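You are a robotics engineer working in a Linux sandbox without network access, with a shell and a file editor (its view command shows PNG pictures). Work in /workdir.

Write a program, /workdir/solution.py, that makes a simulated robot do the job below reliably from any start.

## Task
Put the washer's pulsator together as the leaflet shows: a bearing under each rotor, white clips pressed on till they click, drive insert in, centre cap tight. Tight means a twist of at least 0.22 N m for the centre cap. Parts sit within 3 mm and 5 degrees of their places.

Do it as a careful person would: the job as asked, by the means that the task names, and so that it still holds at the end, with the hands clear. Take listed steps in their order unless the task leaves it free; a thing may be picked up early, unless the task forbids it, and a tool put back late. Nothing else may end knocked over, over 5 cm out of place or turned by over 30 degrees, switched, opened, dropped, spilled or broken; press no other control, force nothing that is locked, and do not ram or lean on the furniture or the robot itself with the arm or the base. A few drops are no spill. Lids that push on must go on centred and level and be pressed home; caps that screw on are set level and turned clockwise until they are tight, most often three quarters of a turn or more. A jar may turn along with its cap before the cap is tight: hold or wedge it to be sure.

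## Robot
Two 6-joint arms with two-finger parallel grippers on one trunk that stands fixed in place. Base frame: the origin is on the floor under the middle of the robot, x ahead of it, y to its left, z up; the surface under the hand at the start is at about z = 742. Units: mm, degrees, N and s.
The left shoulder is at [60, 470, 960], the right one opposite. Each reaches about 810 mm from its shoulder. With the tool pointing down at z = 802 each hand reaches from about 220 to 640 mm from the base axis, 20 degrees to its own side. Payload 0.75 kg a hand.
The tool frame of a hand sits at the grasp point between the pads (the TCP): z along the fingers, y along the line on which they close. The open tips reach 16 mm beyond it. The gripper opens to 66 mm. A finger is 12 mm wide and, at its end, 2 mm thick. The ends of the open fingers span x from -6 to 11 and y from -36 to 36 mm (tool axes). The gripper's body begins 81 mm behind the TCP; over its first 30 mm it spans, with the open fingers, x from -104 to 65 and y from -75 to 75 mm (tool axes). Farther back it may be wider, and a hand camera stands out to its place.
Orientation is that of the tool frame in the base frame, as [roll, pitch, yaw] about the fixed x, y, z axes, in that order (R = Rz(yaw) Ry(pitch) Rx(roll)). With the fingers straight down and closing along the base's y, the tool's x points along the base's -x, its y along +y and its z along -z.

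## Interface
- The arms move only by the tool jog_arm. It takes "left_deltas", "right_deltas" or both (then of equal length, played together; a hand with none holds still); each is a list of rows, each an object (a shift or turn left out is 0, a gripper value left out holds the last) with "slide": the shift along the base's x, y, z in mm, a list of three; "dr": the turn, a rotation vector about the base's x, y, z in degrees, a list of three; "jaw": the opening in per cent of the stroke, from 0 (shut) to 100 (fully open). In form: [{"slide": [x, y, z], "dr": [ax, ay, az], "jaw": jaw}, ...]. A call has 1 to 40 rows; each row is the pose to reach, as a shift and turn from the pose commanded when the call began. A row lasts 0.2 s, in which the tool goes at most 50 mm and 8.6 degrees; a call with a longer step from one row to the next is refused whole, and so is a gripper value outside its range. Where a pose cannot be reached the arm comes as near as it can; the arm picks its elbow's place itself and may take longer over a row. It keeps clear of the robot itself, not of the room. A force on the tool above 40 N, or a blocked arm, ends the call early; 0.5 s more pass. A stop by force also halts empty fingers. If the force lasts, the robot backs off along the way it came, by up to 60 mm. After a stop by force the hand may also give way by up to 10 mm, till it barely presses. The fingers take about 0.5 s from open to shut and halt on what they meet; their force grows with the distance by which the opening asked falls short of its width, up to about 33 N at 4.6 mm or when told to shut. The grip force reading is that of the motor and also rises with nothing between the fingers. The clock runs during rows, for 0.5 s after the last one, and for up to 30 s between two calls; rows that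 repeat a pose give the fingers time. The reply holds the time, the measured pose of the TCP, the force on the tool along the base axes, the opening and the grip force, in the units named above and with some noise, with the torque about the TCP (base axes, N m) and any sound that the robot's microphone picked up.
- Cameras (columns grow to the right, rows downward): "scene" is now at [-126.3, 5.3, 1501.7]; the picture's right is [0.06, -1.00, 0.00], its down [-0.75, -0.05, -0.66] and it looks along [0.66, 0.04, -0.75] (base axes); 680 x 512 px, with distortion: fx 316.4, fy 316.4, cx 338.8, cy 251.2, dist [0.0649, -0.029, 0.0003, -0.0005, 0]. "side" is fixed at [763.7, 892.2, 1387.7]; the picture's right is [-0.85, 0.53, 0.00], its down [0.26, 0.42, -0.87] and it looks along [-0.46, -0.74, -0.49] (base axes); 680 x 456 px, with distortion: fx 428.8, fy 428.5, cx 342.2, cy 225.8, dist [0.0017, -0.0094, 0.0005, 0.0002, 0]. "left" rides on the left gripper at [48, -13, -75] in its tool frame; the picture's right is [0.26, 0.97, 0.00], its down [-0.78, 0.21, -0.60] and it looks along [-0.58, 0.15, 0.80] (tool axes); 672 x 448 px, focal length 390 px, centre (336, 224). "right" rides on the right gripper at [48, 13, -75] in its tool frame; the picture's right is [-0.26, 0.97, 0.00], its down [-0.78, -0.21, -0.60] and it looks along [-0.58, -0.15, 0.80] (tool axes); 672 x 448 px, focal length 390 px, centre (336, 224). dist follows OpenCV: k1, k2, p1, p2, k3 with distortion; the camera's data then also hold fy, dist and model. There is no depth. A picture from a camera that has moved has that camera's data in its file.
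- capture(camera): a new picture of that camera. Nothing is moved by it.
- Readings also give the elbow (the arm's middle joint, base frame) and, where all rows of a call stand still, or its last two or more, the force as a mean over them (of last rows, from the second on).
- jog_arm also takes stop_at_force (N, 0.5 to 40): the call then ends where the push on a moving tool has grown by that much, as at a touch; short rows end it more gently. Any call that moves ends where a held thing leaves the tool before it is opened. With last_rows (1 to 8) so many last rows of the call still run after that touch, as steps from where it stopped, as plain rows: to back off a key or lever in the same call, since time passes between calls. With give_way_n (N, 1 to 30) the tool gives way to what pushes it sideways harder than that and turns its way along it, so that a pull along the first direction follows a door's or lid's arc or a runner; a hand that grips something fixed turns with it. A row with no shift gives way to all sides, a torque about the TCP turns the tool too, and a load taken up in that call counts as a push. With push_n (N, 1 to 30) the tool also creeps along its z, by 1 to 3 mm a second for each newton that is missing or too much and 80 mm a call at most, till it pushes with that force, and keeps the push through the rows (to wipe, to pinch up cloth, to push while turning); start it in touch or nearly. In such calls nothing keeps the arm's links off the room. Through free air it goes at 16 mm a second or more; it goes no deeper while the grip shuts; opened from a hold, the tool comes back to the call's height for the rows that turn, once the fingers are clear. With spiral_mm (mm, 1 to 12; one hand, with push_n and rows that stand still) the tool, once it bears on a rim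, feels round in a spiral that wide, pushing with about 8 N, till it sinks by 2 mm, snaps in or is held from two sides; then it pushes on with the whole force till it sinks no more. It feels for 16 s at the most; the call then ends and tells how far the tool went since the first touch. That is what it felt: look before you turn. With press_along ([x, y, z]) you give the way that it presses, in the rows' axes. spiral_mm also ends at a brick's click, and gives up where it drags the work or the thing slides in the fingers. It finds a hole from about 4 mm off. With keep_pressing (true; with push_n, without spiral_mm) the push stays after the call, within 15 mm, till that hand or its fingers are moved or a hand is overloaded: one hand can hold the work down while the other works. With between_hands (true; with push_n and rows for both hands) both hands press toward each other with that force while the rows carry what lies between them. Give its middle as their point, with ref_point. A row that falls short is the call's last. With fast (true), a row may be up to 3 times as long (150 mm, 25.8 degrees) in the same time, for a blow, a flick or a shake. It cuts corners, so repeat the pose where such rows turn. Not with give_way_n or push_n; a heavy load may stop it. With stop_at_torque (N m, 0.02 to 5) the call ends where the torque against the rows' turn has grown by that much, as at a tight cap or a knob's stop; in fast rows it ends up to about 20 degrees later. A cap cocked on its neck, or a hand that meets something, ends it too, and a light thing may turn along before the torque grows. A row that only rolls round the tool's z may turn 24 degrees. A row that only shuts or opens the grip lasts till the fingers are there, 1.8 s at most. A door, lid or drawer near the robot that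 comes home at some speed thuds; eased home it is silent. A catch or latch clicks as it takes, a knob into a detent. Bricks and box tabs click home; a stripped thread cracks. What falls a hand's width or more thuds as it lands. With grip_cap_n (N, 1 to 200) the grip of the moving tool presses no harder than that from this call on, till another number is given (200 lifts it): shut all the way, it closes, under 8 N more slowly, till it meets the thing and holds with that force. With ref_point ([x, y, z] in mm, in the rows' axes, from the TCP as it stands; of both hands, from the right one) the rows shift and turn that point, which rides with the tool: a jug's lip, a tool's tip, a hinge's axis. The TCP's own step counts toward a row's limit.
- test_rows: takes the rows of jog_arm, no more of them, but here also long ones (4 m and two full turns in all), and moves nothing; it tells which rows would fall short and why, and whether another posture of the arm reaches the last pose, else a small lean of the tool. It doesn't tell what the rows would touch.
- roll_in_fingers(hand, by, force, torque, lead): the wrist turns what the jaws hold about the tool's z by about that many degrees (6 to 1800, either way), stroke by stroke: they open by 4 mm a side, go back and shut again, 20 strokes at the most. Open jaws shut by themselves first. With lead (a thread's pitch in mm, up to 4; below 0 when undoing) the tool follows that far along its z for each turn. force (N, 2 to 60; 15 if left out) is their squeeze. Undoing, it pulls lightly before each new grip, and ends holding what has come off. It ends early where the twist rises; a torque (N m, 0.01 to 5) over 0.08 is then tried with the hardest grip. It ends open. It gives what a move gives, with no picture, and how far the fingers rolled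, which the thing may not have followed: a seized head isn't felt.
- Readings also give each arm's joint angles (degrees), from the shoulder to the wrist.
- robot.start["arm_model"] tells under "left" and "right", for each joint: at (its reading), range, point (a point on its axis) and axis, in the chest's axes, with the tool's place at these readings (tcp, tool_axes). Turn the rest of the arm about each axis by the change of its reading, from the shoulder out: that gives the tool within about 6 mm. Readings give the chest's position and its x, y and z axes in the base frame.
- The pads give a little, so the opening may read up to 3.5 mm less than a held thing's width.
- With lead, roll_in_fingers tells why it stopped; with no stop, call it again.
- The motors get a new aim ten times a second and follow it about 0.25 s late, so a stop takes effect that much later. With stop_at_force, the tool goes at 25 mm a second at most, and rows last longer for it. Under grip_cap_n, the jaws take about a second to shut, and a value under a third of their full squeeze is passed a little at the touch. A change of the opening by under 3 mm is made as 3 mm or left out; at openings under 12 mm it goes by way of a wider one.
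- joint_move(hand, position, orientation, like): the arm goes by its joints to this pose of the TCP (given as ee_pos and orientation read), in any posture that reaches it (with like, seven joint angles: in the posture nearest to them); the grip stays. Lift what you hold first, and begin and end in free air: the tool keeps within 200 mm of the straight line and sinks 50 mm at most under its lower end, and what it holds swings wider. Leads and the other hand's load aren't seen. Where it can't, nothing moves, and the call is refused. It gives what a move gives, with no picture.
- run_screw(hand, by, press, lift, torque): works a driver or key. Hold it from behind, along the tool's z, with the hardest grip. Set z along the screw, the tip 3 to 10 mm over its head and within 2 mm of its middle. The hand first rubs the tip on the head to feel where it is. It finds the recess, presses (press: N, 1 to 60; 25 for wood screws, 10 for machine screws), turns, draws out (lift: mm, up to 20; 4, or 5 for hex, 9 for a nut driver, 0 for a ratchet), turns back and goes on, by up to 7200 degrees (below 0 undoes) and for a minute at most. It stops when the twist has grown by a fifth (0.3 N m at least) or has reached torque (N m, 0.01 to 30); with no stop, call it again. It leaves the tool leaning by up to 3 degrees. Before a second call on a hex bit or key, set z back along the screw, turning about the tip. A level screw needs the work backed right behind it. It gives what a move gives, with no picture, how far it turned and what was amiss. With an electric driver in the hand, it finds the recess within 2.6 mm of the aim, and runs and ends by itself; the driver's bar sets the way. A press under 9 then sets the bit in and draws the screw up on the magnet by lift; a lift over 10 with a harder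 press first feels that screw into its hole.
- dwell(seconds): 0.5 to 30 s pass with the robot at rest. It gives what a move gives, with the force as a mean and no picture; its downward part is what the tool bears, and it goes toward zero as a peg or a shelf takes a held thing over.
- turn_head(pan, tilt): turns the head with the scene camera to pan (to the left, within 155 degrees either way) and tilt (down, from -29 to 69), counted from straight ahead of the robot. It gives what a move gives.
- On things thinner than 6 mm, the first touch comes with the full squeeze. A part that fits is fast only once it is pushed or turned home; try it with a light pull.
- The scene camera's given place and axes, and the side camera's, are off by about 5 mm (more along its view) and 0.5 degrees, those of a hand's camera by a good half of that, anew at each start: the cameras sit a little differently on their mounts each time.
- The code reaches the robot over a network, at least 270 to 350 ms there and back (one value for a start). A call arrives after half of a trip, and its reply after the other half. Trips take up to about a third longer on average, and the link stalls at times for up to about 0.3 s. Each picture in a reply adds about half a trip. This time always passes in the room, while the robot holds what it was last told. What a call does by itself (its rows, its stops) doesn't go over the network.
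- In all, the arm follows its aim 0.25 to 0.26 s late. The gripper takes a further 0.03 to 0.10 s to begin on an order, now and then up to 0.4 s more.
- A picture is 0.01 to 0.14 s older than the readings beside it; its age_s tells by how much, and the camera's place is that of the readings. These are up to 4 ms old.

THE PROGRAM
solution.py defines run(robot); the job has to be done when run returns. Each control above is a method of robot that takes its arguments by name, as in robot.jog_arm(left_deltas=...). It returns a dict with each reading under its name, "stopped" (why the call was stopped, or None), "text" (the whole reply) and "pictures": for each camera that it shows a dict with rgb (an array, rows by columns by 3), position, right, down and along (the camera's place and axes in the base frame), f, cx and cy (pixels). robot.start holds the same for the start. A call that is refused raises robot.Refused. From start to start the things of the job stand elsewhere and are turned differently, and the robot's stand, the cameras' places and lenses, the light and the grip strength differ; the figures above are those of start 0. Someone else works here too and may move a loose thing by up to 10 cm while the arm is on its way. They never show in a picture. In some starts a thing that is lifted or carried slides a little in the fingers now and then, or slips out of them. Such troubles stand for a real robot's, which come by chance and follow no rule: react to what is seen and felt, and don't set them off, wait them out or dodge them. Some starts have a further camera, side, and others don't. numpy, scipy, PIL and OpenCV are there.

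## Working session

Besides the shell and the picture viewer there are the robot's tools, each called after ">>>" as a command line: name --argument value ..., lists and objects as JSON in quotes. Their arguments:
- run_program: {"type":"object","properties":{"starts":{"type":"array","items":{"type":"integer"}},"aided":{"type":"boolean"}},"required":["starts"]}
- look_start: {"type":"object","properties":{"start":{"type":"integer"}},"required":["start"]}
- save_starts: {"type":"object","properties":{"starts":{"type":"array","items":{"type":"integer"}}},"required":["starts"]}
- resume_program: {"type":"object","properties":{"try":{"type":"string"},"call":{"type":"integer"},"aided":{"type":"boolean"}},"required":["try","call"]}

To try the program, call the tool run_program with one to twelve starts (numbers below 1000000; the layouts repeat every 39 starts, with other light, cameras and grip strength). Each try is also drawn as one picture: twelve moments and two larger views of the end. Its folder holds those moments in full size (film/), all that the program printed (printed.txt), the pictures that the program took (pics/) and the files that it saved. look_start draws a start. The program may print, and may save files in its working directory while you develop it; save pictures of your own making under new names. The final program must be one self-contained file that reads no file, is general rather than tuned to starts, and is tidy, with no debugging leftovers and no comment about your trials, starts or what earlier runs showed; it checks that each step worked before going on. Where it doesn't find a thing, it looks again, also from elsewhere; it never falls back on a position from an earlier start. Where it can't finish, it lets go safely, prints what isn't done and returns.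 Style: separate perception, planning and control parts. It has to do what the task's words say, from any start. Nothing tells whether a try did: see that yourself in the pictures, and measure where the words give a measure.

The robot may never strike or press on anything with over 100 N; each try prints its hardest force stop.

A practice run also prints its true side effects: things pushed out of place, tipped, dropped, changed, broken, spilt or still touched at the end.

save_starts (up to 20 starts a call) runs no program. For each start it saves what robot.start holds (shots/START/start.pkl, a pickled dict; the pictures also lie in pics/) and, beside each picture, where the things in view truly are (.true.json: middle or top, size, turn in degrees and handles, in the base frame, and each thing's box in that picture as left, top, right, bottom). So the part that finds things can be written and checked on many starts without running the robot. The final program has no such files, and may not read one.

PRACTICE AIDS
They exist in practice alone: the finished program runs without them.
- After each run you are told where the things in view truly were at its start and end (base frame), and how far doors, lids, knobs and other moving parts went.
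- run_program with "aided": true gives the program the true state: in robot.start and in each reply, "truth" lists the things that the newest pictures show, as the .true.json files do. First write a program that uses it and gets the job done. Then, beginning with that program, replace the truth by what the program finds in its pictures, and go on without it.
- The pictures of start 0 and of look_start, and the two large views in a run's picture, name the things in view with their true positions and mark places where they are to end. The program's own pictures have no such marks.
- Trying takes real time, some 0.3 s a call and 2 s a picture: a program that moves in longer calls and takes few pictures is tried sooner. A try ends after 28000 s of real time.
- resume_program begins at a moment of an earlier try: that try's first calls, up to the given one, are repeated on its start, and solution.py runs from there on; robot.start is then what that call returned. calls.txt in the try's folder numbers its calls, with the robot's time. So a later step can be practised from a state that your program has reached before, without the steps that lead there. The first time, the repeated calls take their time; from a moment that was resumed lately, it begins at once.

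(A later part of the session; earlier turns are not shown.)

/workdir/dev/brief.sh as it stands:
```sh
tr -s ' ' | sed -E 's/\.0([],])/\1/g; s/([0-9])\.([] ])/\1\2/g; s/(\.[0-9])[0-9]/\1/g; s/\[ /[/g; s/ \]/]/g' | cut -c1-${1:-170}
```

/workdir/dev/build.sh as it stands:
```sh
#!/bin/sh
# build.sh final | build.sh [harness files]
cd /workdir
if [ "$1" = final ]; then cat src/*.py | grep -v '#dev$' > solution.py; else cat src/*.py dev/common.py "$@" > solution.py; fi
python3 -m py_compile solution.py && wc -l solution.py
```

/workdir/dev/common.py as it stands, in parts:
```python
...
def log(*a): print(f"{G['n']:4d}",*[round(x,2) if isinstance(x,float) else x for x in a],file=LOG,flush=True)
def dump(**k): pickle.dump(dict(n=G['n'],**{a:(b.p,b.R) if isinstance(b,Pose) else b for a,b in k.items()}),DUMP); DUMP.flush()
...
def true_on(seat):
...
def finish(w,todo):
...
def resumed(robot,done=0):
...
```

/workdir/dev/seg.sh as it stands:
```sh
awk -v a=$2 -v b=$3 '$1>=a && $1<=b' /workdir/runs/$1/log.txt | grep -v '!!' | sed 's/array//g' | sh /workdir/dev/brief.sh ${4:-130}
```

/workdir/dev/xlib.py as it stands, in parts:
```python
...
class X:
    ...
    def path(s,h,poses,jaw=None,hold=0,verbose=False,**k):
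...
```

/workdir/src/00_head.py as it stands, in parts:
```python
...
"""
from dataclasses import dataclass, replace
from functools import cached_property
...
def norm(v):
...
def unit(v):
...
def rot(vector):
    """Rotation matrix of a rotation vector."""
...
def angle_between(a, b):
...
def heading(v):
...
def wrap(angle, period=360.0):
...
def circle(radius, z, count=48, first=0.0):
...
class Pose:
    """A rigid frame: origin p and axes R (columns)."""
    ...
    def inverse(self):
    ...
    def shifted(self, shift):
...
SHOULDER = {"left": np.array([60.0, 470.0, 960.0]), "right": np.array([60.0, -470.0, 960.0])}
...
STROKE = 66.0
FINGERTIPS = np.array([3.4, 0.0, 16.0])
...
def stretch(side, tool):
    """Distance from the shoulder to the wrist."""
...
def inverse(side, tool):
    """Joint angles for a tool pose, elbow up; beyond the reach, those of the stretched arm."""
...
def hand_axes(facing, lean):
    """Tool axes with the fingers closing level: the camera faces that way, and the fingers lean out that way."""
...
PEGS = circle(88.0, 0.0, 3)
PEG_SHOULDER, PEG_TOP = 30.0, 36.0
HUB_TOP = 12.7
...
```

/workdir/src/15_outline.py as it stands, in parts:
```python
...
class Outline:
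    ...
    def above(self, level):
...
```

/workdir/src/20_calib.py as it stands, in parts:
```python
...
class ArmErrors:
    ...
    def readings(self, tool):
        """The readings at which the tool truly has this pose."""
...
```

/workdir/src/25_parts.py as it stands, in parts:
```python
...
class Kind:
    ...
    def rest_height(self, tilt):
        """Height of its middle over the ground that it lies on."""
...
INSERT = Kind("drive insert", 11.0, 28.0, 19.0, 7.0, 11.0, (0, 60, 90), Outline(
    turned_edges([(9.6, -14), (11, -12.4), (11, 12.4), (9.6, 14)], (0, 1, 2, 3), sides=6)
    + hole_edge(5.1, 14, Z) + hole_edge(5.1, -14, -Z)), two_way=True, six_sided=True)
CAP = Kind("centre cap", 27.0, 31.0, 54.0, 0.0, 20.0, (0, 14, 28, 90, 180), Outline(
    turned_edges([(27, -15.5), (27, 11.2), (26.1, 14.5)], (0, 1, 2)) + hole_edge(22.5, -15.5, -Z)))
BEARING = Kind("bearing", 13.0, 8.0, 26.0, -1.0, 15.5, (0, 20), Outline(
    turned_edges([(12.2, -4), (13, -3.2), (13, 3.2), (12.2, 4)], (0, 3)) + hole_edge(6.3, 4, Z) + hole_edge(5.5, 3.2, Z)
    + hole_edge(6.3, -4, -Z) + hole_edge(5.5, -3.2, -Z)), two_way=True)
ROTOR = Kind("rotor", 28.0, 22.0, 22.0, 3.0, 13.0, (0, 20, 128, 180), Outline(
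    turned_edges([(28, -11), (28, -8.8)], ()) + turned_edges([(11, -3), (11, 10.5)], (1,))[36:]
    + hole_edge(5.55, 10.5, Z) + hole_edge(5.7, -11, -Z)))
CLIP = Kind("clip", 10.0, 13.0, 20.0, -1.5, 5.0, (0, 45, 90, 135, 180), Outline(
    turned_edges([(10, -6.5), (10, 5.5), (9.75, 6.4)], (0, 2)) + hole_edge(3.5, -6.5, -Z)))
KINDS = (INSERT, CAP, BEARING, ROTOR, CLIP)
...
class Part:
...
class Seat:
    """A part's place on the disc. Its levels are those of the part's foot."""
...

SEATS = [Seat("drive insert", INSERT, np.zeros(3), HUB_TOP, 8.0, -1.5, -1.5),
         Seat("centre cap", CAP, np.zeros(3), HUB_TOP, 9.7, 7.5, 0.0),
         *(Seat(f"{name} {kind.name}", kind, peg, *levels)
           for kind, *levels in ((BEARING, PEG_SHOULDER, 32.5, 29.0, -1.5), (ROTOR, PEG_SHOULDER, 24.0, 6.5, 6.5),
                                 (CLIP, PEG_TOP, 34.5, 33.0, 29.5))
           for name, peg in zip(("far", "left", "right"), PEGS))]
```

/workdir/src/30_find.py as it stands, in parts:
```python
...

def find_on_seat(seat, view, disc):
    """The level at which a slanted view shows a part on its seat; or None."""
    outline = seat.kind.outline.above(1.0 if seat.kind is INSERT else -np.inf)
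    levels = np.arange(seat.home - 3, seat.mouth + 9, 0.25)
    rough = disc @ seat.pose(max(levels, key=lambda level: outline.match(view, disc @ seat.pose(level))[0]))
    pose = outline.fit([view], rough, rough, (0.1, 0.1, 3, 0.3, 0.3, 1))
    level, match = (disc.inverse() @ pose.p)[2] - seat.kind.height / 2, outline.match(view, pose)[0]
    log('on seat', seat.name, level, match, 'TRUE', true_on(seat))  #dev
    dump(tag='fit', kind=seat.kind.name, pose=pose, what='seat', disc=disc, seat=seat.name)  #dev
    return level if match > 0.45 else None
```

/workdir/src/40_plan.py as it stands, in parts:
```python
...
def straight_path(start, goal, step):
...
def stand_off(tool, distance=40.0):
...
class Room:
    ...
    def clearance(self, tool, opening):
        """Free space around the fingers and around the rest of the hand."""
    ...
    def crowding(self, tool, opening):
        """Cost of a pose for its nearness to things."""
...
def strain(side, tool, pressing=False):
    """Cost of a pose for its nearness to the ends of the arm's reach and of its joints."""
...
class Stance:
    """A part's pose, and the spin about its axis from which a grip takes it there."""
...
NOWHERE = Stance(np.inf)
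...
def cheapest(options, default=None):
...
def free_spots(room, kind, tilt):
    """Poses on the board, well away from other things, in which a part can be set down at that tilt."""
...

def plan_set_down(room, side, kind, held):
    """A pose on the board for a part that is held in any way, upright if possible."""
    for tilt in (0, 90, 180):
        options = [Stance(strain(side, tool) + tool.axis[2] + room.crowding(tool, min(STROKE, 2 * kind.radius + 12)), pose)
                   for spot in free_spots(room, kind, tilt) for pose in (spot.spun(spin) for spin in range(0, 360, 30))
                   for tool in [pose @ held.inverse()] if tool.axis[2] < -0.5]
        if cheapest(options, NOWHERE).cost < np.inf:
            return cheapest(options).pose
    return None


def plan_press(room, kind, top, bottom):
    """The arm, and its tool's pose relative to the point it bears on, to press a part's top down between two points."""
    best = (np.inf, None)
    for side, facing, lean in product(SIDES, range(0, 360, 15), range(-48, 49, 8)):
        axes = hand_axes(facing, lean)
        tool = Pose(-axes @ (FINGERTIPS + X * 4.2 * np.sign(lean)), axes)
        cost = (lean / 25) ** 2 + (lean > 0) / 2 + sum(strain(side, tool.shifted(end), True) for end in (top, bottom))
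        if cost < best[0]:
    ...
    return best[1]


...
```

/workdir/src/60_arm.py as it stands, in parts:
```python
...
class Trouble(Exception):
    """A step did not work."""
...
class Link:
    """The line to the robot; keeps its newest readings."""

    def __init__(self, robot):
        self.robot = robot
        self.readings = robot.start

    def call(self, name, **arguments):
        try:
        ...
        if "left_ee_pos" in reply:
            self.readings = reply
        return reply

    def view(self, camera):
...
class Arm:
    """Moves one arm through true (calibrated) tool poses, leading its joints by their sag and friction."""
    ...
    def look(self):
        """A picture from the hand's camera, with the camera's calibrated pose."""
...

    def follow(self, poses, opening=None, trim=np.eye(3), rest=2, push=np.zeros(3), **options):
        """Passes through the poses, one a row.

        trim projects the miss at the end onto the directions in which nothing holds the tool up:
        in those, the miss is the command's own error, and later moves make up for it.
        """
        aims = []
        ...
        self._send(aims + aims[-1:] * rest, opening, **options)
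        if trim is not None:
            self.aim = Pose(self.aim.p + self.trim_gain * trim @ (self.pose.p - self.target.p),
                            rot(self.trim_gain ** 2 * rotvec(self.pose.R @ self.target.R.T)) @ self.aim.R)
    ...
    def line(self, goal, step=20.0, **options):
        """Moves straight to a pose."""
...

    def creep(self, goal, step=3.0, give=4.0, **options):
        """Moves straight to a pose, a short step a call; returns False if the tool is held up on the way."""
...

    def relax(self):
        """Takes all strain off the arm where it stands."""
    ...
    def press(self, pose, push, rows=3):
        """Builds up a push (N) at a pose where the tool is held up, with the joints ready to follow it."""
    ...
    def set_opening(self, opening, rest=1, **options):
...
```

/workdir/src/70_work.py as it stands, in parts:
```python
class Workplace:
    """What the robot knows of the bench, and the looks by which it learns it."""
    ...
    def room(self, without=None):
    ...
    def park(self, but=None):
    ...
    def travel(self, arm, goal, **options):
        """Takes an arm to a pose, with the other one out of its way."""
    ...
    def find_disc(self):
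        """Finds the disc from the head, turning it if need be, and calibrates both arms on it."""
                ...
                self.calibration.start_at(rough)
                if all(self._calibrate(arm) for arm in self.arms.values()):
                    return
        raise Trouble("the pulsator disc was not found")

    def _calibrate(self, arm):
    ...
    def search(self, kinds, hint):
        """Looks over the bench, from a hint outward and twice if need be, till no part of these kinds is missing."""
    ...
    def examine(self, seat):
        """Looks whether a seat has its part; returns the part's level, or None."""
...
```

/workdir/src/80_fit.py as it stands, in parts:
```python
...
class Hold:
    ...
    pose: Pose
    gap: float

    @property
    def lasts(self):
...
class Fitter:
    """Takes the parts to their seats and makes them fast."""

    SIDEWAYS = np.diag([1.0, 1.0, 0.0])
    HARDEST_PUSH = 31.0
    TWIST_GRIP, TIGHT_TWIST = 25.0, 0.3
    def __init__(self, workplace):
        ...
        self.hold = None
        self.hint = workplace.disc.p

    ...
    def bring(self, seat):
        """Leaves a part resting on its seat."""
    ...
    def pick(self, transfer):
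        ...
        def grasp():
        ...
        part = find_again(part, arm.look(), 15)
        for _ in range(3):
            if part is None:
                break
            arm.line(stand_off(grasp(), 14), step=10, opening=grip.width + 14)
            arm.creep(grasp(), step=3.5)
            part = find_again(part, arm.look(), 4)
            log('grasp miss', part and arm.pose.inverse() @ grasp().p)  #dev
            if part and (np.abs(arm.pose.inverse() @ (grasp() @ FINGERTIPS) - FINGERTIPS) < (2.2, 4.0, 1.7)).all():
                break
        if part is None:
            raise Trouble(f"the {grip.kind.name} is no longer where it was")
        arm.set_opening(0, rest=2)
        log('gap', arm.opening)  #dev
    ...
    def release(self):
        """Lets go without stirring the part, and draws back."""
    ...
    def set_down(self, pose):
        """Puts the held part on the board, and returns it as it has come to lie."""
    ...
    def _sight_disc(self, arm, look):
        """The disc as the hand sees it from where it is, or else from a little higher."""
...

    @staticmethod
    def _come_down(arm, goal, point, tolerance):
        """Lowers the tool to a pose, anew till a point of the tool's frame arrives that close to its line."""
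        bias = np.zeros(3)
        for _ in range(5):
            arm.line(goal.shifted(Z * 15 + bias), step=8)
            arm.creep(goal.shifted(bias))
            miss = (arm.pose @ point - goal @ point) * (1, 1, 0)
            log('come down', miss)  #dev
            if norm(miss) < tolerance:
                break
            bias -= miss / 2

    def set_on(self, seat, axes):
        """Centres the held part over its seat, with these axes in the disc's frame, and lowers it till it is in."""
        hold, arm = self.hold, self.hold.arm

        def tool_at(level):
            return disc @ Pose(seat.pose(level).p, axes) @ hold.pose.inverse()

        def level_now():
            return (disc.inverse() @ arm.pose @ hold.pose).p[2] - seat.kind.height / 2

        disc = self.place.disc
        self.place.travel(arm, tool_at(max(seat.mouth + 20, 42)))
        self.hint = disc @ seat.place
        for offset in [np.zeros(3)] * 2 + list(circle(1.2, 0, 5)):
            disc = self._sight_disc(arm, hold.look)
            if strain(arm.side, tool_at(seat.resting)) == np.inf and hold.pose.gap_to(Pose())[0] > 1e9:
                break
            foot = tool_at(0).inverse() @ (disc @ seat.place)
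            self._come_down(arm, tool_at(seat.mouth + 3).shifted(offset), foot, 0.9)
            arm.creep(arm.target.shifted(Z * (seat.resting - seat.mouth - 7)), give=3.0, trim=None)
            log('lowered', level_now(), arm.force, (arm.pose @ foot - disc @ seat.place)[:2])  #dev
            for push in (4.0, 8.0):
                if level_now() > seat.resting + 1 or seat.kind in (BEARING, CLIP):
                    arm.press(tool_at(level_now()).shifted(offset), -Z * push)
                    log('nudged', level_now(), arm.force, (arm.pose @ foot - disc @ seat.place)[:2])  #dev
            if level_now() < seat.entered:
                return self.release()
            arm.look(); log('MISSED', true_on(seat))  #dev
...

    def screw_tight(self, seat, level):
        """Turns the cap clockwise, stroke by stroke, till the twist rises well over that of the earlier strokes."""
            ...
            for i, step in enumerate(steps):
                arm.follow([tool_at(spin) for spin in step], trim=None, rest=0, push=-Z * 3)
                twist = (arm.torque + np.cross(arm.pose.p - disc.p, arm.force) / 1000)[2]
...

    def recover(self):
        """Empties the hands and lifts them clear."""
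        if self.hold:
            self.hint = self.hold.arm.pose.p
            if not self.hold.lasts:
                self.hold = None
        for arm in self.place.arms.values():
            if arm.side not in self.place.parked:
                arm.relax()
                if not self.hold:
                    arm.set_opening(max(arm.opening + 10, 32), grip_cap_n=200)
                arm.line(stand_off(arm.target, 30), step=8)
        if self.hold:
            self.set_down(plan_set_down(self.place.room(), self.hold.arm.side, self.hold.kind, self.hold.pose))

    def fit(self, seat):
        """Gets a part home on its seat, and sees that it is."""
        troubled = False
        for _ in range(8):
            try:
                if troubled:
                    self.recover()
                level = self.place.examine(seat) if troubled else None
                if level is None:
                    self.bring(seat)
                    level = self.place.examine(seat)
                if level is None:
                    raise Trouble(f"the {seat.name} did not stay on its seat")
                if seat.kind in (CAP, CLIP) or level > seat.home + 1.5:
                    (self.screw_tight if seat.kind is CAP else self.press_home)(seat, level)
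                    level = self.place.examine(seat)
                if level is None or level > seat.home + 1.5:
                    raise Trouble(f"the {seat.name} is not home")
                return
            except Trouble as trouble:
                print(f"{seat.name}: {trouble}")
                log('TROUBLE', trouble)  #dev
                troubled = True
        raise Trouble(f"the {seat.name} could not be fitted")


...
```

```bash
cd /workdir && python3 - <<'E'
import re
def sub(f,a,b,n=1):
    s=open(f).read(); assert s.count(a)>=1,(f,a); open(f,'w').write(s.replace(a,b) if n==0 else s.replace(a,b,n))
def between(f,a,b,new):
    s=open(f).read(); i=s.index(a); j=s.index(b,i) if b else len(s); open(f,'w').write(s[:i]+new+s[j:])
open('dev/ed.py','w').write('''def sub(f,a,b):
    f='/workdir/'+f; s=open(f).read(); assert s.count(a)==1,(f,a,s.count(a)); open(f,'w').write(s.replace(a,b))
def between(f,a,b,new):
    f='/workdir/'+f; s=open(f).read(); i=s.index(a); j=s.index(b,i) if b else len(s); open(f,'w').write(s[:i]+new+s[j:])
''')
sub('dev/common.py','+24.7]','+23.6]')
between('src/25_parts.py','SEATS = [',None,'''SEATS = [Seat("drive insert", INSERT, np.zeros(3), HUB_TOP, 8.0, -0.5, -0.5),
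         Seat("centre cap", CAP, np.zeros(3), HUB_TOP, 10.2, 8.0, 1.0),
         *(Seat(f"{name} {kind.name}", kind, peg, *levels)
           for kind, *levels in ((BEARING, PEG_SHOULDER, 32.5, 29.0, -0.5), (ROTOR, PEG_SHOULDER, 24.0, 7.5, 7.5),
                                 (CLIP, PEG_TOP, 33.3, 31.0, 30.0))
           for name, peg in zip(("far", "left", "right"), PEGS))]
''')
sub('src/60_arm.py','''    """The line to the robot; keeps its newest readings."""''','''    """The line to the robot; keeps its newest readings, and notes when a clip is heard to snap."""''')
sub('src/60_arm.py','''        self.readings = robot.start
''','''        self.readings = robot.start
        self.snapped = False
''')
sub('src/60_arm.py','''            self.readings = reply
''','''            self.readings = reply
        self.snapped |= any(line.startswith("heard") and "snap" in line for line in reply["text"].splitlines())
''')
between('src/40_plan.py','def plan_set_down','def plan_press','''def plan_set_down(room, side, kind, held):
    """A pose on the board, as level as may be, for a part that is held in any way; or None."""
    best = NOWHERE
    for spot, facing, lean in product(free_spots(room, kind, 0), range(0, 360, 45), range(-55, 56, 5)):
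        axes = hand_axes(facing, lean) @ held.R
        tilt = angle_between(axes[:, 2], Z)
        pose = Pose(spot.p + Z * (kind.rest_height(tilt) - kind.height / 2), axes)
        cost = abs(wrap(tilt, 90)) / 5 + tilt / 90 + strain(side, pose @ held.inverse())
        if cost < best.cost:
            cost += room.crowding(pose @ held.inverse(), min(STROKE, 2 * kind.radius + 12))
            best = cheapest([best, Stance(cost, pose)])
    return best.pose


''')
between('src/30_find.py','def find_on_seat',None,'''def find_on_seat(seat, view, disc):
    """The level at which a slanted view shows a part on its seat, straight or cocked; or None."""
    outline = seat.kind.outline.above(1.0 if seat.kind is INSERT else -np.inf)
    for cocks, play in (([Z * 0], 0.1), (circle(12, 0, 8), 1.0)):
        poses = [disc @ seat.pose(level) @ Pose(R=rot(cock))
                 for level in np.arange(seat.home - 3 + 4 * play, seat.mouth + 9, 0.25 + play / 2) for cock in cocks]
        rough = max(poses, key=lambda pose: outline.match(view, pose)[0])
        pose = outline.fit([view], rough, rough, (play, play, 3, 4 * play, 4 * play, 1))
        level, match = (disc.inverse() @ pose.p)[2] - seat.kind.height / 2, outline.match(view, pose)[0]
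        log('on seat', seat.name, level, match, round(angle_between(pose.axis, Z)), 'TRUE', true_on(seat))  #dev
        dump(tag='fit', kind=seat.kind.name, pose=pose, what='seat', disc=disc, seat=seat.name)  #dev
        if match > 0.45 + 0.1 * play:
            return level
    return None
''')
f='src/80_fit.py'
sub(f,'HARDEST_PUSH = 31.0','HARDEST_PUSH, HARDEST_READING = 30.0, 35.0')
between(f,'    @staticmethod\n    def _come_down','    def screw_tight','''    @staticmethod
    def _come_down(arm, goal, point, tolerance):
        """Lowers the tool to a pose, anew till a point of the tool's frame arrives that close to its line."""
        bias = np.zeros(3)
        for _ in range(5):
            arm.line(goal.shifted(Z * 15 + bias), step=8)
            arm.creep(goal.shifted(bias))
            miss = (arm.pose @ point - goal @ point) * (1, 1, 0)
            log('come down', miss)  #dev
            if norm(miss) < tolerance:
                break
            bias -= miss / 2

    def set_on(self, seat, axes):
        """Centres the held part over its seat, with these axes in the disc's frame, and lowers it till it is in."""
        hold, arm, link = self.hold, self.hold.arm, self.place.link

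        def tool_at(level):
            return disc @ Pose(seat.pose(level).p, axes) @ hold.pose.inverse()

        def level_now():
            return (disc.inverse() @ arm.pose @ hold.pose).p[2] - seat.kind.height / 2

        def wants_push(push):
            if seat.kind is CLIP:
                return not link.snapped and (push < 9 or level_now() < seat.entered)
            return push < 9 and (seat.kind is BEARING or level_now() > seat.resting + 1)

        disc, link.snapped = self.place.disc, False
        self.place.travel(arm, tool_at(max(seat.mouth + 20, 42)))
        self.hint = disc @ seat.place
        for offset in [np.zeros(3)] * 2 + list(circle(1.2, 0, 5)):
            disc = self._sight_disc(arm, hold.look)
            seated = tool_at(seat.resting)
            if stretch(arm.side, seated) > 598 or min(self.place.room().clearance(seated, arm.opening)) < -2:
                raise Trouble(f"the {seat.kind.name} has turned too far in the fingers")
            foot = tool_at(0).inverse() @ (disc @ seat.place)
            self._come_down(arm, tool_at(seat.mouth + 3).shifted(offset), foot, 0.9)
            hold.engaged = True
            arm.creep(arm.target.shifted(Z * (seat.resting - seat.mouth - 7)), give=3.0, trim=None)
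            log('lowered', level_now(), arm.force, (arm.pose @ foot - disc @ seat.place)[:2])  #dev
            for push in filter(wants_push, (4.0, 8.0, 11.0, 14.0)):
                arm.press(tool_at(level_now()).shifted(offset), -Z * push)
                log('nudged', push, level_now(), arm.force, (arm.pose @ foot - disc @ seat.place)[:2])  #dev
            if level_now() < seat.entered or link.snapped:
                return self.release()
            arm.look(); log('MISSED', true_on(seat))  #dev
            hold.engaged = False
            arm.relax()
            arm.line(tool_at(seat.mouth + 18), step=5)
        raise Trouble(f"the {seat.name} did not go in")

    def press_home(self, seat, level):
        """Presses a part down from that level with the fingertips, in strokes that each begin well centred.

        A part that sticks is rocked free by strokes to either side of its middle.
        """
        kind, disc, link = seat.kind, self.place.disc, self.place.link

        def top(level):
            return disc @ (seat.place + Z * (level + kind.height))

        def level_now():
            return (disc.inverse() @ (arm.pose @ contact))[2] - kind.height

        def stroke(offset):
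            """Pushes ever harder till the part is home (True), or it sticks, or the fingertips stray."""
            self._come_down(arm, tool.shifted(top(level + 4) + offset), contact, 1.0)
            arm.creep(arm.target.shifted(Z * -9), give=2.5, trim=None)
            push = 6.0
            while push <= self.HARDEST_PUSH and norm(arm.force) < self.HARDEST_READING:
                before = level_now()
                arm.press(tool.shifted(top(before) + offset), (0.1 * outward - Z) * push)
                log('press', push, level_now(), arm.force @ rot(Z * heading(outward)), ((arm.pose @ contact - top(0)) @ rot(Z * heading(outward)))[:2])  #dev
                stuck = before - level_now() < 0.7
                if link.snapped if kind is CLIP else stuck and push > 11 and level_now() < seat.home + 1.5:
                    return True
                if norm(arm.pose @ contact - top(level_now()) - offset) > 2.5 and level_now() < level - 2:
                    break
                push += 2 * stuck
            return False

        plan = plan_press(self.place.room(self.place.fitted.get(seat)), kind, top(level), top(seat.home))
        if plan is None:
            raise Trouble(f"no hand can press on the {seat.name}")
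        arm, tool = self.place.arms[plan[0]], plan[1]
        contact, across = tool.inverse().p, np.cross(tool.R[:, 1], Z)
        outward = unit((top(0) - SHOULDER[arm.side]) * (1, 1, 0))
        across *= np.copysign(1, across @ outward)
        self.place.travel(arm, tool.shifted(top(level + 22)), opening=kind.press_opening)
        log('pressing', arm.side, angle_between(tool.axis, -Z), across @ outward)  #dev
        short = vain = 0
        while vain < 5:
            disc = self._sight_disc(arm, arm.look)
            home = stroke(-across * (-1) ** short * min(1.5 * short, 3.5))
            arm.relax()
            gain, level = level - level_now(), min(level, level_now())
            log('STROKE', short, level, gain, home)  #dev
            short, vain = (short + 1) * (gain < 3), (vain + 1) * (gain < 0.8)
            arm.line(arm.target.shifted(Z * 25), step=8)
            if home:
                return

''')
sub(f,'''    gap: float
''','''    gap: float
    engaged: bool = False   # it may be caught on its seat, and must not be lifted
''')
between(f,'    def recover',None,'''    def recover(self):
        """Empties the hands and lifts them clear."""
        if self.hold:
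            self.hint = self.hold.arm.pose.p
            if self.hold.engaged or not self.hold.lasts:
                self.hold = None
        for arm in self.place.arms.values():
            if arm.side not in self.place.parked:
                arm.relax()
                if not self.hold:
                    arm.set_opening(arm.opening + 10, rest=3, grip_cap_n=200)
                arm.line(arm.target.shifted(unit(Z - arm.target.axis) * 30), step=8)
        if self.hold:
            spot = plan_set_down(self.place.room(), self.hold.arm.side, self.hold.kind, self.hold.pose)
            if spot is None:
                raise Trouble(f"there is no room to put the {self.hold.kind.name} down")
            self.set_down(spot)

    def _make_fast(self, seat, level):
        """Screws or presses a part home from that level, if it needs that, and sees that it is home."""
        def is_home():
            return level is not None and level < seat.home + 1.5 and (seat.kind is not CLIP or self.place.link.snapped)

        if seat.kind is CAP or not is_home():
            (self.screw_tight if seat.kind is CAP else self.press_home)(seat, level)
            level = self.place.examine(seat)
        if not is_home():
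            raise Trouble(f"the {seat.name} is not home")

    def fit(self, seat):
        """Gets a part home on its seat; after a trouble it looks how things stand, and goes on from there."""
        trouble, self.place.link.snapped = None, False
        for _ in range(10):
            try:
                if trouble:
                    self.recover()
                if isinstance(trouble, DiscLost):
                    self.place.find_disc()
                level = self.place.examine(seat) if trouble else None
                if level is None:
                    self.bring(seat)
                    level = self.place.examine(seat)
                if level is None:
                    raise Trouble(f"the {seat.name} did not stay on its seat")
                return self._make_fast(seat, level)
            except Trouble as error:
                trouble = error
                print(f"{seat.name}: {trouble}")
                log('TROUBLE', trouble)  #dev
        raise Trouble(f"the {seat.name} could not be fitted")


def run(robot):
    workplace, todo = Workplace(robot), list(SEATS)
    fitter = Fitter(workplace)
    try:
        workplace.find_disc()
        workplace.search(KINDS, workplace.disc @ (-Y * 300))
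        while todo:
            fitter.fit(todo[0])
            todo.pop(0)
    except Trouble as trouble:
        print(f"Stopped: {trouble}. Not done: {', '.join(seat.name for seat in todo)}.")
        with suppress(Trouble):
            fitter.recover()
    finish(workplace, todo)  #dev
    with suppress(Trouble):
        workplace.park()
''')
sub(f,'self.hint = workplace.disc.p','self.hint = np.zeros(3)     # where a lost part is looked for first')
sub(f,'''    SIDEWAYS = np.diag([1.0, 1.0, 0.0])
''','')
sub('src/00_head.py','from dataclasses','from contextlib import suppress\nfrom dataclasses')
sub('src/70_work.py','''                if all(self._calibrate(arm) for arm in self.arms.values()):
                    return''','''                if all(self._calibrate(arm) for arm in self.arms.values()):
                    self.loose = []
                    self.fitted = {seat: Part(seat.kind, self.disc @ seat.pose(seat.home)) for seat in self.fitted}
                    return''')
E
cat > dev/x14.py <<'E'
def run(robot):
    w,f=resumed(robot,2); seat=SEATS[2]; level=w.examine(seat); pr=Arm.press
    def p(a,pose,push,**k):
        pr(a,pose,push,**k); a.look(); t=true_on(seat); log('X',t[0][2],t[1])
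    Arm.press=p
    f.press_home(seat,level)
    level=w.examine(seat)
E
sh dev/build.sh dev/x14.py
```

```text
1800 solution.py
```

>>> resume_program --try "018_start52" --call 317 --aided true

```text
start 52: the program ran to its end; ended at 1174 s after 218 calls; force stops 0; side effects: none; picture: runs/028_start52/film.png
truly, at the start (base frame, mm): rotor bearing middle [291.0, 180.0, 753.0], turned -75.0 degrees; small rotor middle [211.0, 332.0, 756.0], turned 15.0 degrees; rotor bearing middle [378.0, 203.0, 753.0], turned -75.0 degrees; small rotor middle [301.0, 401.0, 755.0], turned 67.0 degrees; rotor bearing middle [465.0, 226.0, 753.0], turned -75.0 degrees; small rotor middle [302.0, 301.0, 756.0], turned 179.0 degrees; drive insert middle [434.0, -410.0, 759.0], turned 117.0 degrees; rotor clip middle [522.0, -401.0, 752.0], turned 109.0 degrees; rotor clip middle [479.0, -311.0, 752.0], turned -172.0 degrees; rotor clip middle [334.0, -215.0, 752.0], turned -112.0 degrees; centre cap middle [634.0, -192.0, 761.0], turned 28.0 degrees; pulsator disc middle [442.0, -2.0, 778.0], turned -75.0 degrees; pulsator parts board middle [442.0, -2.0, 746.0], turned -75.0 degrees
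truly, at the end (base frame, mm): rotor bearing middle [292.0, 179.0, 753.0], turned -75.0 degrees; small rotor middle [212.0, 331.0, 756.0], turned 15.0 degrees; rotor bearing middle [379.0, 202.0, 753.0], turned -75.0 degrees; small rotor middle [302.0, 401.0, 754.0], turned 67.0 degrees; rotor bearing middle [529.0, 16.0, 775.0], turned 162.0 degrees; small rotor middle [304.0, 300.0, 756.0], turned 179.0 degrees; rotor clip middle [523.0, -402.0, 752.0], turned 109.0 degrees; rotor clip middle [480.0, -312.0, 752.0], turned -172.0 degrees; rotor clip middle [335.0, -216.0, 752.0], turned -112.0 degrees; centre cap middle [443.0, -4.0, 788.0], turned -25.0 degrees; pulsator disc middle [443.0, -4.0, 778.0], turned -77.0 degrees; pulsator parts board middle [443.0, -4.0, 746.0], turned -75.0 degrees; pulsator leaflet middle [746.0, 67.0, 866.0], turned -69.0 degrees
```

```bash
cd /workdir && cat > dev/pr.sh <<'E'
grep -E ' X |!!|TROUBLE|press|STROKE|on seat' /workdir/runs/$1*/log.txt | sed 's/array//g' | cut -c6- | sh /workdir/dev/brief.sh 100 | awk '/^X/{x=$3; next} /^press /{sub("press ",""); printf "%s t%s | ", $0, x; next} {print}'
E
sh dev/pr.sh 028
```

```text
on seat far bearing 28.5 0.7 0 TRUE (([0.2, 0.1, 28.4]), 0)
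pressing left 24.0 0.9
6.0 29.2 [5.7 -0.6 7.4] [4.2 -0.6] t4 | 8.0 28.9 [2.7 -0.5 7.8] [3.4 -0.2] t4 | 10.0 28.9 [6.5 -0.0 10.3] [3.5 -0.1] t4 | 12.0 28.7 [7.2 -0.6 13.9] [3.8 -0.3] t5 | 14.0 28.8 [0.0 0.2 11.9] [3.8 -0.3] t5 | 16.0 25.4 [11.5 0.0 15.2] [2.8 -0.3] t2 | STROKE 0 26.2 2.2 False
6.0 25.5 [-2.7 0.6 6.1] [3.4 0.8] t0 | 8.0 25.2 [1.8 1.4 10.2] [3.6 0.8] t1 | 10.0 25.0 [-8.4 0.9 9.6] [3.6 0.6] t3 | 12.0 24.7 [-6.5 0.6 10.8] [3.9 0.7] t5 | 14.0 24.1 [5.2 1.3 14.0] [4.3 0.8] t10 | STROKE 1 26.2 -8.2 False
6.0 24.9 [-5.2 -1.2 6.8] [-0.9 -0.8] t10 | 8.0 23.6 [4.8 -0.9 12.0] [-1.4 -0.9] t2 | 8.0 23.6 [1.5 -0.9 11.4] [-1.4 -0.9] t2 | 10.0 22.5 [3.5 -1.0 11.3] [-1.9 -0.8] t5 | 10.0 21.8 [4 -1.3 15.4] [-2.0 -0.8] t8 | 12.0 21.4 [1.1 -0.8 17.1] [-2.1 -0.8] t10 | 14.0 21.5 [-0.5 -1.1 15.2] [-2.2 -0.8] t10 | 16.0 21.6 [-4.8 -0.7 16.6] [-2.3 -0.9] t10 | 18.0 21.4 [-3.1 -0.7 20.6] [-2.2 -1.0] t9 | 20.0 20.7 [6.4 -1.2 23.8] [-2.3 -0.7] t9 | 22.0 20.6 [0.7 -1.3 19.2] [-2.4 -0.7] t9 | 24.0 20.7 [2.9 -0.9 20.7] [-2.3 -0.8] t9 | 26.0 20.0 [2.4 -0.7 21.4] [-2.4 -0.8] t9 | 26.0 19.6 [2.7 -0.9 22.3] [-2.5 -0.7] t9 | 28.0 17.4 [-0.7 -0.8 22.4] [-2.8 -0.6] t9 | 28.0 17.0 [0.1 -0.9 22.7] [-2.9 -0.6] t9 | 30.0 16.6 [6.7 -0.7 24.4] [-3.1 -0.6] t9 | STROKE 2 16.7 9.5 False
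6.0 16.9 [-5.1 1.0 5.4] [2.9 0.3] t1 | 8.0 16.8 [-0.4 0.4 8.7] [2.8 0.3] t3 | 10.0 16.9 [2.0 0.9 7.9] [2.5 0.2] t3 | 12.0 16.6 [-2.8 0.8 10.2] [2.9 0.3] t3 | 14.0 16.8 [-2.1 0.7 11.2] [2.6 0.3] t3 | 16.0 16.7 [4.5 1.1 14.0] [2.6 0.3] t3 | 18.0 13.7 [-0.7 1.0 13.8] [1.6 -0.0] t4 | 18.0 13.7 [3.5 1.0 15.6] [1.5 -0.0] t4 | 20.0 12.2 [-0.1 0.5 16.0] [1.7 0.2] t7 | 20.0 10.9 [-5.4 0.9 16.9] [1.8 0.0] t8 | 20.0 10.3 [6.5 0.7 17.6] [1.6 0.0] t8 | 22.0 8.6 [0.6 0.9 17.5] [1.5 0.0] t8 | 22.0 8.1 [7.4 0.8 18.3] [1.7 0.1] t8 | 24.0 4.6 [5.5 0.8 17.3] [0.5 0.0] t8 | 24.0 4.3 [-0.9 0.8 19.5] [0.4 0.0] t8 | 26.0 1.9 [9.3 1.0 21.1] [0.2 0.0] t5 | 26.0 2.0 [3.8 1.0 21.4] [0.2 0.0] t5 | 28.0 0.8 [-1.0 1.1 21.6] [0.6 0.1] t0 | 28.0 0.8 [-0.8 1.0 22.3] [0.6 0.1] t0 | STROKE 0 1.4 15.2 True
on seat far bearing -0.6 0.6 0 TRUE (([0.2, 0.1, -0.6]), 0)
```

```bash
cd /workdir && grep -E 'come down|STROKE|press 6' runs/028*/log.txt | sh dev/brief.sh 80; sed -n 1,60p dev/xlib.py | head -5; grep -h 'come down' runs/018*/log.txt | python3 -c "
import sys,re,numpy as np
a=np.array([[float(x) for x in re.findall(r'-?\d+\.\d*',l)] for l in sys.stdin]); print(len(a),np.percentile(np.linalg.norm(a,axis=1),[10,25,50,75,90,100]))"
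```

```text
 47 come down [0.0 -0.1 -0]
 51 press 6.0 29.2 [5.7 -0.6 7.4] [4.2 -0.6]
 62 STROKE 0 26.2 2.2 False
 70 come down [-0.4 1.4 -0]
 76 come down [-1.1 -1.3 0]
 82 come down [0.1 2.0 -0]
 88 come down [0.8 -1.6 0]
 94 come down [0.5 1.5 -0]
 99 press 6.0 25.5 [-2.7 0.6 6.1] [3.4 0.8]
 108 STROKE 1 26.2 -8.2 False
 116 come down [-0.6 -0.2 0]
 121 press 6.0 24.9 [-5.2 -1.2 6.8] [-0.9 -0.8]
 154 STROKE 2 16.7 9.5 False
 162 come down [1.6 0.8 0]
 168 come down [-1.9 -0.1 -0]
 174 come down [0.3 0.3 -0]
 178 press 6.0 16.9 [-5.1 1.0 5.4] [2.9 0.3]
 215 STROKE 0 1.4 15.2 True
import pickle, time
class X:
    def __init__(s,robot):
        s.r=robot; s.last=robot.start
        s.cmd={h:s.pose(h) for h in('left','right')}; s.log=[('start',{},robot.start,dict(s.cmd))]; s.quiet=False
104 [0.35674525 0.77038922 1.42607044 2.16419062 2.62900158 4.30034882]
```

```bash
cd /workdir && cat > dev/x17.py <<'E'
def run(robot):
    w=Workplace(robot); arm=w.arms['left']
    for p,lean in (((530,16,880),-24),((390,70,880),-5)):
        out=heading(np.array(p)-SHOULDER['left']); Rr=rot(Z*out); axes=hand_axes(out+180,lean); goal=Pose(p-axes@FINGERTIPS,axes)
        w.travel(arm,goal.shifted(Z*20)); arm.line(goal.shifted(Z*10)); arm.creep(goal)
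        miss=lambda: (arm.pose@FINGERTIPS-goal@FINGERTIPS)
        for name,off,step,per in (('up3',(0,0,15),3,0),('up3call',(0,0,15),3,1),('dia3',(0,8,15),3,0),('dia8',(0,8,15),8,0),('dia20',(0,8,15),20,0),('dia3call',(0,8,15),3,1),('rad4',(-6,8,15),4,0),('rad+4',(6,8,15),4,0)):
            res=[]
            for i in range(7):
                arm.line(goal.shifted(Rr@off),step=8,trim=None)
                if per: arm.creep(goal,step=step,give=99,trim=None)
                else: arm.line(goal,step=step,trim=None)
                m=miss(); res.append(m@Rr); arm.aim=arm.aim.shifted(0.7*m)
            res=np.array(res); log(name,res.T.round(1).tolist(),(inverse('left',goal)-inverse('left',goal.shifted(Rr@off))).round(1))
E
sh dev/build.sh dev/x17.py
```

```text
1807 solution.py
```

>>> run_program --starts '[52]' --aided true

```text
start 52: the program ran to its end; ended at 676 s after 358 calls; force stops 0; side effects: none; picture: runs/029_start52/film.png
truly, at the start (base frame, mm): rotor bearing middle [291.0, 180.0, 753.0], turned -75.0 degrees; small rotor middle [211.0, 332.0, 756.0], turned 15.0 degrees; rotor bearing middle [378.0, 203.0, 753.0], turned -75.0 degrees; small rotor middle [301.0, 401.0, 755.0], turned 67.0 degrees; rotor bearing middle [465.0, 226.0, 753.0], turned -75.0 degrees; small rotor middle [302.0, 301.0, 756.0], turned 179.0 degrees; drive insert middle [434.0, -410.0, 759.0], turned 117.0 degrees; rotor clip middle [522.0, -401.0, 752.0], turned 109.0 degrees; rotor clip middle [479.0, -311.0, 752.0], turned -172.0 degrees; rotor clip middle [334.0, -215.0, 752.0], turned -112.0 degrees; centre cap middle [634.0, -192.0, 761.0], turned 28.0 degrees; pulsator disc middle [442.0, -2.0, 778.0], turned -75.0 degrees;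 pulsator parts board middle [442.0, -2.0, 746.0], turned -75.0 degrees
truly, at the end (base frame, mm): rotor bearing middle [291.0, 180.0, 753.0], turned -75.0 degrees; small rotor middle [211.0, 332.0, 756.0], turned 15.0 degrees; rotor bearing middle [378.0, 203.0, 753.0], turned -75.0 degrees; small rotor middle [301.0, 401.0, 755.0], turned 67.0 degrees; rotor bearing middle [465.0, 226.0, 753.0], turned -75.0 degrees; small rotor middle [302.0, 301.0, 756.0], turned 179.0 degrees; drive insert middle [434.0, -410.0, 759.0], turned 117.0 degrees; rotor clip middle [522.0, -401.0, 752.0], turned 109.0 degrees; rotor clip middle [479.0, -311.0, 752.0], turned -172.0 degrees; rotor clip middle [334.0, -215.0, 752.0], turned -112.0 degrees; centre cap middle [634.0, -192.0, 761.0], turned 28.0 degrees; pulsator disc middle [442.0, -2.0, 778.0], turned -75.0 degrees; pulsator parts board middle [442.0, -2.0, 746.0], turned -75.0 degrees; pulsator leaflet middle [746.0, 67.0, 866.0], turned -69.0 degrees
```

```bash
cd /workdir && cat runs/029*/log.txt | tr -d ','
```

```text
   2   !! ['left hand out of reach approached as far as the arm can: row 33 (row 33: joint 6 at its end (1 is at the shoulder); short by 6.0 mm and 4.0 degrees)']
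   3   !! ['left hand out of reach approached as far as the arm can: row 1 (row 1: joint 6 at its end (1 is at the shoulder); short by 31.0 mm and 4.0 degrees)']
   4   !! ['left hand out of reach approached as far as the arm can: row 1 (row 1: joint 6 at its end (1 is at the shoulder); short by 9.0 mm and 1.0 degrees)']
  18 up3 [[-2.0 -0.2 0.0 -0.5 1.0 0.1 -0.8] [-2.5 -2.6 -0.3 -0.7 0.0 -0.5 -0.2] [12.5 7.1 1.9 -0.7 0.8 1.1 -0.5]] [ 0.   0.5  2.  -0.  -2.5  0. ]
  60 up3call [[-0.4 0.8 -0.8 -0.2 -0.6 0.3 0.4] [-0.1 0.8 0.1 0.2 0.4 -0.3 -0.0] [0.0 0.6 0.1 -0.5 -0.7 0.3 0.2]] [ 0.   0.5  2.  -0.  -2.5  0. ]
  61   !! ['left hand out of reach approached as far as the arm can: row 4 (row 4: joint 6 at its end (1 is at the shoulder); short by 7.0 mm and 1.0 degrees)']
  74 dia3 [[0.3 -0.4 1.1 0.3 -0.4 -0.6 -1.0] [-3.6 -1.0 -0.3 0.3 -1.3 -0.4 0.1] [-5.6 -2.5 0.3 0.0 0.8 -0.7 -0.6]] [ -0.8   0.5   2.    0.4  -2.5 359.1]
  88 dia8 [[1.5 0.3 -1.2 -0.3 -0.1 0.2 -0.7] [0.2 -0.6 1.4 -0.3 -0.4 0.3 0.7] [1.3 -1.5 1.3 0.5 -0.8 -0.9 -0.0]] [ -0.8   0.5   2.    0.4  -2.5 359.1]
 102 dia20 [[-0.1 0.4 1.0 1.2 -1.0 -0.8 1.9] [-1.4 -0.5 0.7 0.4 -1.3 0.2 -0.2] [-0.0 0.1 0.8 -0.7 1.9 -1.6 0.7]] [ -0.8   0.5   2.    0.4  -2.5 359.1]
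 151 dia3call [[0.4 -0.4 -0.4 -0.8 0.5 1.2 -0.8] [0.3 0.4 1.1 0.0 -0.5 -0.5 0.4] [0.6 -2.3 0.3 0.4 1.2 -1.8 -1.7]] [ -0.8   0.5   2.    0.4  -2.5 359.1]
 165 rad4 [[0.7 0.0 -0.2 1.2 -0.5 0.4 1.1] [-0.7 0.7 0.1 -0.6 -0.1 -0.2 -0.5] [2.6 0.8 0.3 0.3 -0.2 0.0 1.0]] [ -0.8   2.3  -1.5   0.4  -0.8 359.1]
 179 rad+4 [[-1.8 0.8 -0.7 -0.2 0.1 1.3 -1.4] [-0.1 0.7 0.2 1.6 -0.8 -0.9 1.6] [-0.4 0.0 0.1 -0.4 -0.1 0.5 0.1]] [ -0.8  -1.6   5.9   0.4  -4.3 359.1]
 181   !! ['left hand out of reach approached as far as the arm can: row 11 (row 11: joint 6 at its end (1 is at the shoulder); short by 5.0 mm and 9.0 degrees)']
 183   !! ['left hand out of reach approached as far as the arm can: row 1 (row 1: joint 6 at its end (1 is at the shoulder); short by 12.0 mm and 1.0 degrees)']
 197 up3 [[2.3 -0.2 -0.1 0.4 -0.2 0.5 -0.2] [2.3 2.2 1.2 1.1 -0.1 -0.7 0.5] [31.8 9.7 2.9 1.5 0.1 0.1 -1.4]] [  0.    0.9   1.5   0.   -2.4 360. ]
 239 up3call [[0.4 -0.3 0.6 -0.4 0.2 -0.1 0.3] [-0.1 -0.1 0.2 -0.1 0.3 0.0 -0.4] [1.3 -0.3 0.3 0.0 -0.3 -0.3 -0.6]] [  0.    0.9   1.5   0.   -2.4 360. ]
 253 dia3 [[-0.4 -0.1 0.5 -0.0 0.0 -0.5 0.5] [1.1 1.2 -0.2 0.8 -0.1 0.5 -0.0] [-0.0 0.7 -0.2 -0.3 -0.2 1.1 -0.8]] [ -0.9   0.8   1.5   0.1  -2.4 359.1]
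 259   !! ['left hand out of reach approached as far as the arm can: row 4 (row 4: joint 6 at its end (1 is at the shoulder); short by 7.0 mm and 1.0 degrees)']
 267 dia8 [[0.3 -0.3 -0.2 -0.3 0.4 -0.7 0.5] [0.2 0.0 1.9 0.9 1.6 -0.3 -0.2] [0.7 -0.6 5.0 2.2 1.6 -1.1 0.7]] [ -0.9   0.8   1.5   0.1  -2.4 359.1]
 281 dia20 [[0.8 -0.9 1.7 -0.8 -1.9 -0.1 0.2] [1.0 -0.4 0.7 -0.6 0.0 0.3 -0.2] [0.6 -2.8 1.9 -1.1 -3.3 2.5 2.1]] [ -0.9   0.8   1.5   0.1  -2.4 359.1]
 330 dia3call [[1.6 -0.6 0.6 -0.5 1.0 -0.5 0.9] [1.2 -1.1 0.4 -0.3 0.4 -0.5 -0.1] [-0.2 -1.8 1.3 -0.2 0.1 -2.4 2.2]] [ -0.9   0.8   1.5   0.1  -2.4 359.1]
 344 rad4 [[-0.1 0.3 -0.3 1.1 -0.5 -0.4 0.4] [-1.1 -0.3 -0.4 -0.4 0.0 0.4 -0.5] [0.6 0.1 -0.1 -0.2 0.0 0.3 0.8]] [ -0.9   2.1  -0.6   0.1  -1.5 359. ]
 358 rad+4 [[0.3 0.5 0.3 -0.9 0.5 0.5 0.6] [0.1 -0.1 -0.6 0.2 -0.3 1.1 -1.2] [1.4 -0.4 -0.1 -0.5 -0.2 0.5 0.5]] [ -0.9  -0.4   3.7   0.1  -3.3 359.1]
```

```bash
cd /workdir && python3 - <<'E'
import sys; sys.path.insert(0,'dev')
from ed import *
f='src/60_arm.py'
sub(f,'trim=np.eye(3), rest=2','trim=True, rest=2')
sub(f,'''        trim projects the miss at the end onto the directions in which nothing holds the tool up:
        in those, the miss is the command's own error, and later moves make up for it.
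''','''        trim says that nothing holds the tool up at the end: what it misses there is the command's own error,
        and later moves make up for it.
''')
sub(f,'''        if trim is not None:
            self.aim = Pose(self.aim.p + self.trim_gain * trim @ (self.pose.p - self.target.p),''','''        if trim:
            self.aim = Pose(self.aim.p + self.trim_gain * (self.pose.p - self.target.p),''')
between(f,'    def creep','    def relax','''    def creep(self, goal, step=3.0, give=4.0):
        """Moves straight to a pose, a short step a call; returns False if the tool is held up on the way."""
        way = unit(goal.p - self.target.p)
        for pose in straight_path(self.target, goal, step):
            self.follow([pose], trim=False)
            if (pose.p - self.pose.p) @ way > give:
                return False
        return True

    def miss(self, point):
        """How far a point of the tool's frame is from where it was sent."""
        return self.pose @ point - self.target @ point

    def make_up_for(self, miss):
        self.aim = self.aim.shifted(0.7 * miss)

    def come_down(self, goal, point, tolerance):
        """Lowers the tool to a pose, anew till a point of the tool's frame arrives that close to its line."""
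        for _ in range(6):
            self.line(goal.shifted(Z * 15), step=8, trim=False)
            self.creep(goal)
            miss = self.miss(point)
            log('come down', miss)  #dev
            if norm(miss[:2]) < tolerance and abs(miss[2]) < 2:
                break
            self.make_up_for(miss)

''')
f='src/80_fit.py'
between(f,'    @staticmethod\n    def _come_down','    def set_on','')
sub(f,'self._come_down(arm, tool_at(seat.mouth + 3).shifted(offset), foot, 0.9)','arm.come_down(tool_at(seat.mouth + 3).shifted(offset), foot, 0.8)')
sub(f,'''            self._come_down(arm, tool.shifted(top(level + 4) + offset), contact, 1.0)
            arm.creep(arm.target.shifted(Z * -9), give=2.5, trim=None)
''','''            arm.come_down(tool.shifted(top(level + 3) + offset), contact, 1.0)
            arm.creep(arm.target.shifted(Z * -3))
''')
sub(f,'give=3.0, trim=None)','give=3.0)')
sub(f,'give=2.5, trim=None)','give=2.5)')
sub(f,'trim=None, rest=0','trim=False, rest=0')
sub(f,'''            arm.line(arm.target.shifted(Z * 25), step=8)
            if home''','''            arm.line(arm.target.shifted(Z * 25), step=8, trim=False)
            if home''')
sub(f,'''        for _ in range(3):
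            if part is None:
                break
            arm.line(stand_off(grasp(), 14), step=10, opening=grip.width + 14)
            arm.creep(grasp(), step=3.5)
''','''        for attempt in range(4):
            if part is None:
                break
            arm.line(stand_off(grasp(), 14), step=10, opening=grip.width + 14, trim=attempt == 0)
            arm.creep(grasp(), step=3.5)
''')
sub(f,'''(2.2, 4.0, 1.7)).all():
                break
''','''(2.2, 4.0, 1.7)).all():
                break
            if attempt < 3:
                arm.make_up_for(np.minimum(arm.miss(FINGERTIPS), (9, 9, 3)))
''')
sub(f,'HARDEST_PUSH, HARDEST_READING = 30.0, 35.0','HARDEST_PUSH, HARDEST_READING = 36.0, 34.0')
E
sh dev/build.sh dev/x14.py
```

```text
1807 solution.py
```

>>> resume_program --try "018_start52" --call 317 --aided true

```text
start 52: the program ran to its end; ended at 1009 s after 98 calls; force stops 0; side effects: none; picture: runs/030_start52/film.png
truly, at the start (base frame, mm): rotor bearing middle [291.0, 180.0, 753.0], turned -75.0 degrees; small rotor middle [211.0, 332.0, 756.0], turned 15.0 degrees; rotor bearing middle [378.0, 203.0, 753.0], turned -75.0 degrees; small rotor middle [301.0, 401.0, 755.0], turned 67.0 degrees; rotor bearing middle [465.0, 226.0, 753.0], turned -75.0 degrees; small rotor middle [302.0, 301.0, 756.0], turned 179.0 degrees; drive insert middle [434.0, -410.0, 759.0], turned 117.0 degrees; rotor clip middle [522.0, -401.0, 752.0], turned 109.0 degrees; rotor clip middle [479.0, -311.0, 752.0], turned -172.0 degrees; rotor clip middle [334.0, -215.0, 752.0], turned -112.0 degrees; centre cap middle [634.0, -192.0, 761.0], turned 28.0 degrees; pulsator disc middle [442.0, -2.0, 778.0], turned -75.0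 degrees; pulsator parts board middle [442.0, -2.0, 746.0], turned -75.0 degrees
truly, at the end (base frame, mm): rotor bearing middle [292.0, 179.0, 753.0], turned -75.0 degrees; small rotor middle [212.0, 331.0, 756.0], turned 15.0 degrees; rotor bearing middle [379.0, 202.0, 753.0], turned -75.0 degrees; small rotor middle [302.0, 400.0, 754.0], turned 67.0 degrees; rotor bearing middle [529.0, 16.0, 775.0], turned 162.0 degrees; small rotor middle [304.0, 300.0, 756.0], turned 179.0 degrees; rotor clip middle [524.0, -402.0, 752.0], turned 109.0 degrees; rotor clip middle [480.0, -312.0, 752.0], turned -172.0 degrees; rotor clip middle [335.0, -216.0, 752.0], turned -112.0 degrees; centre cap middle [443.0, -4.0, 788.0], turned -25.0 degrees; pulsator disc middle [443.0, -4.0, 778.0], turned -77.0 degrees; pulsator parts board middle [443.0, -4.0, 746.0], turned -75.0 degrees; pulsator leaflet middle [746.0, 67.0, 866.0], turned -69.0 degrees
```

>>> resume_program --try "018_start69" --call 417 --aided true

```text
start 69: the program ran to its end; ended at 1240 s after 127 calls; force stops 0; side effects: none; picture: runs/031_start69/film.png
truly, at the start (base frame, mm): rotor bearing middle [344.0, 211.0, 759.0], turned -96.0 degrees; small rotor middle [516.0, 391.0, 762.0], turned -173.0 degrees; rotor bearing middle [433.0, 202.0, 759.0], turned -96.0 degrees; small rotor middle [352.0, 332.0, 762.0], turned 155.0 degrees; rotor bearing middle [523.0, 193.0, 759.0], turned -96.0 degrees; small rotor middle [626.0, 349.0, 760.0], turned -113.0 degrees; drive insert middle [361.0, -406.0, 765.0], turned -165.0 degrees; rotor clip middle [583.0, -211.0, 745.0], turned -111.0 degrees; rotor clip middle [240.0, -385.0, 757.0], turned 107.0 degrees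; rotor clip middle [547.0, -294.0, 757.0], turned -83.0 degrees; centre cap middle [331.0, -198.0, 766.0], turned 75.0 degrees; pulsator disc middle [422.0, -13.0, 784.0], turned -96.0 degrees; pulsator parts board middle [422.0, -13.0, 752.0], turned -96.0 degrees
truly, at the end (base frame, mm): rotor bearing middle [345.0, 212.0, 759.0], turned -96.0 degrees; small rotor middle [517.0, 392.0, 762.0], turned -173.0 degrees; rotor bearing middle [434.0, 204.0, 759.0], turned -96.0 degrees; small rotor middle [353.0, 333.0, 762.0], turned 155.0 degrees; rotor bearing middle [510.0, -23.0, 781.0], turned -51.0 degrees; small rotor middle [627.0, 351.0, 760.0], turned -113.0 degrees; rotor clip middle [583.0, -211.0, 745.0], turned -111.0 degrees; rotor clip middle [241.0, -383.0, 757.0], turned 107.0 degrees; rotor clip middle [547.0, -292.0, 757.0], turned -83.0 degrees; centre cap middle [423.0, -11.0, 794.0], turned -75.0 degrees; pulsator disc middle [423.0, -11.0, 784.0], turned -97.0 degrees; pulsator parts board middle [423.0, -11.0, 752.0], turned -96.0 degrees; pulsator leaflet middle [747.0, -62.0, 871.0], turned -102.0 degrees; teal t-shirt middle [664.0, -397.0, 768.0], its own corners (two of the hem, then the upper outer ends) [[720.0, -387.0, 740.0], [701.0, -448.0, 740.0], [662.0, -497.0, 740.0], [621.0, -376.0, 740.0]], the middle of its top edge [663.0, -451.0, 766.0], 21% lying open
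```

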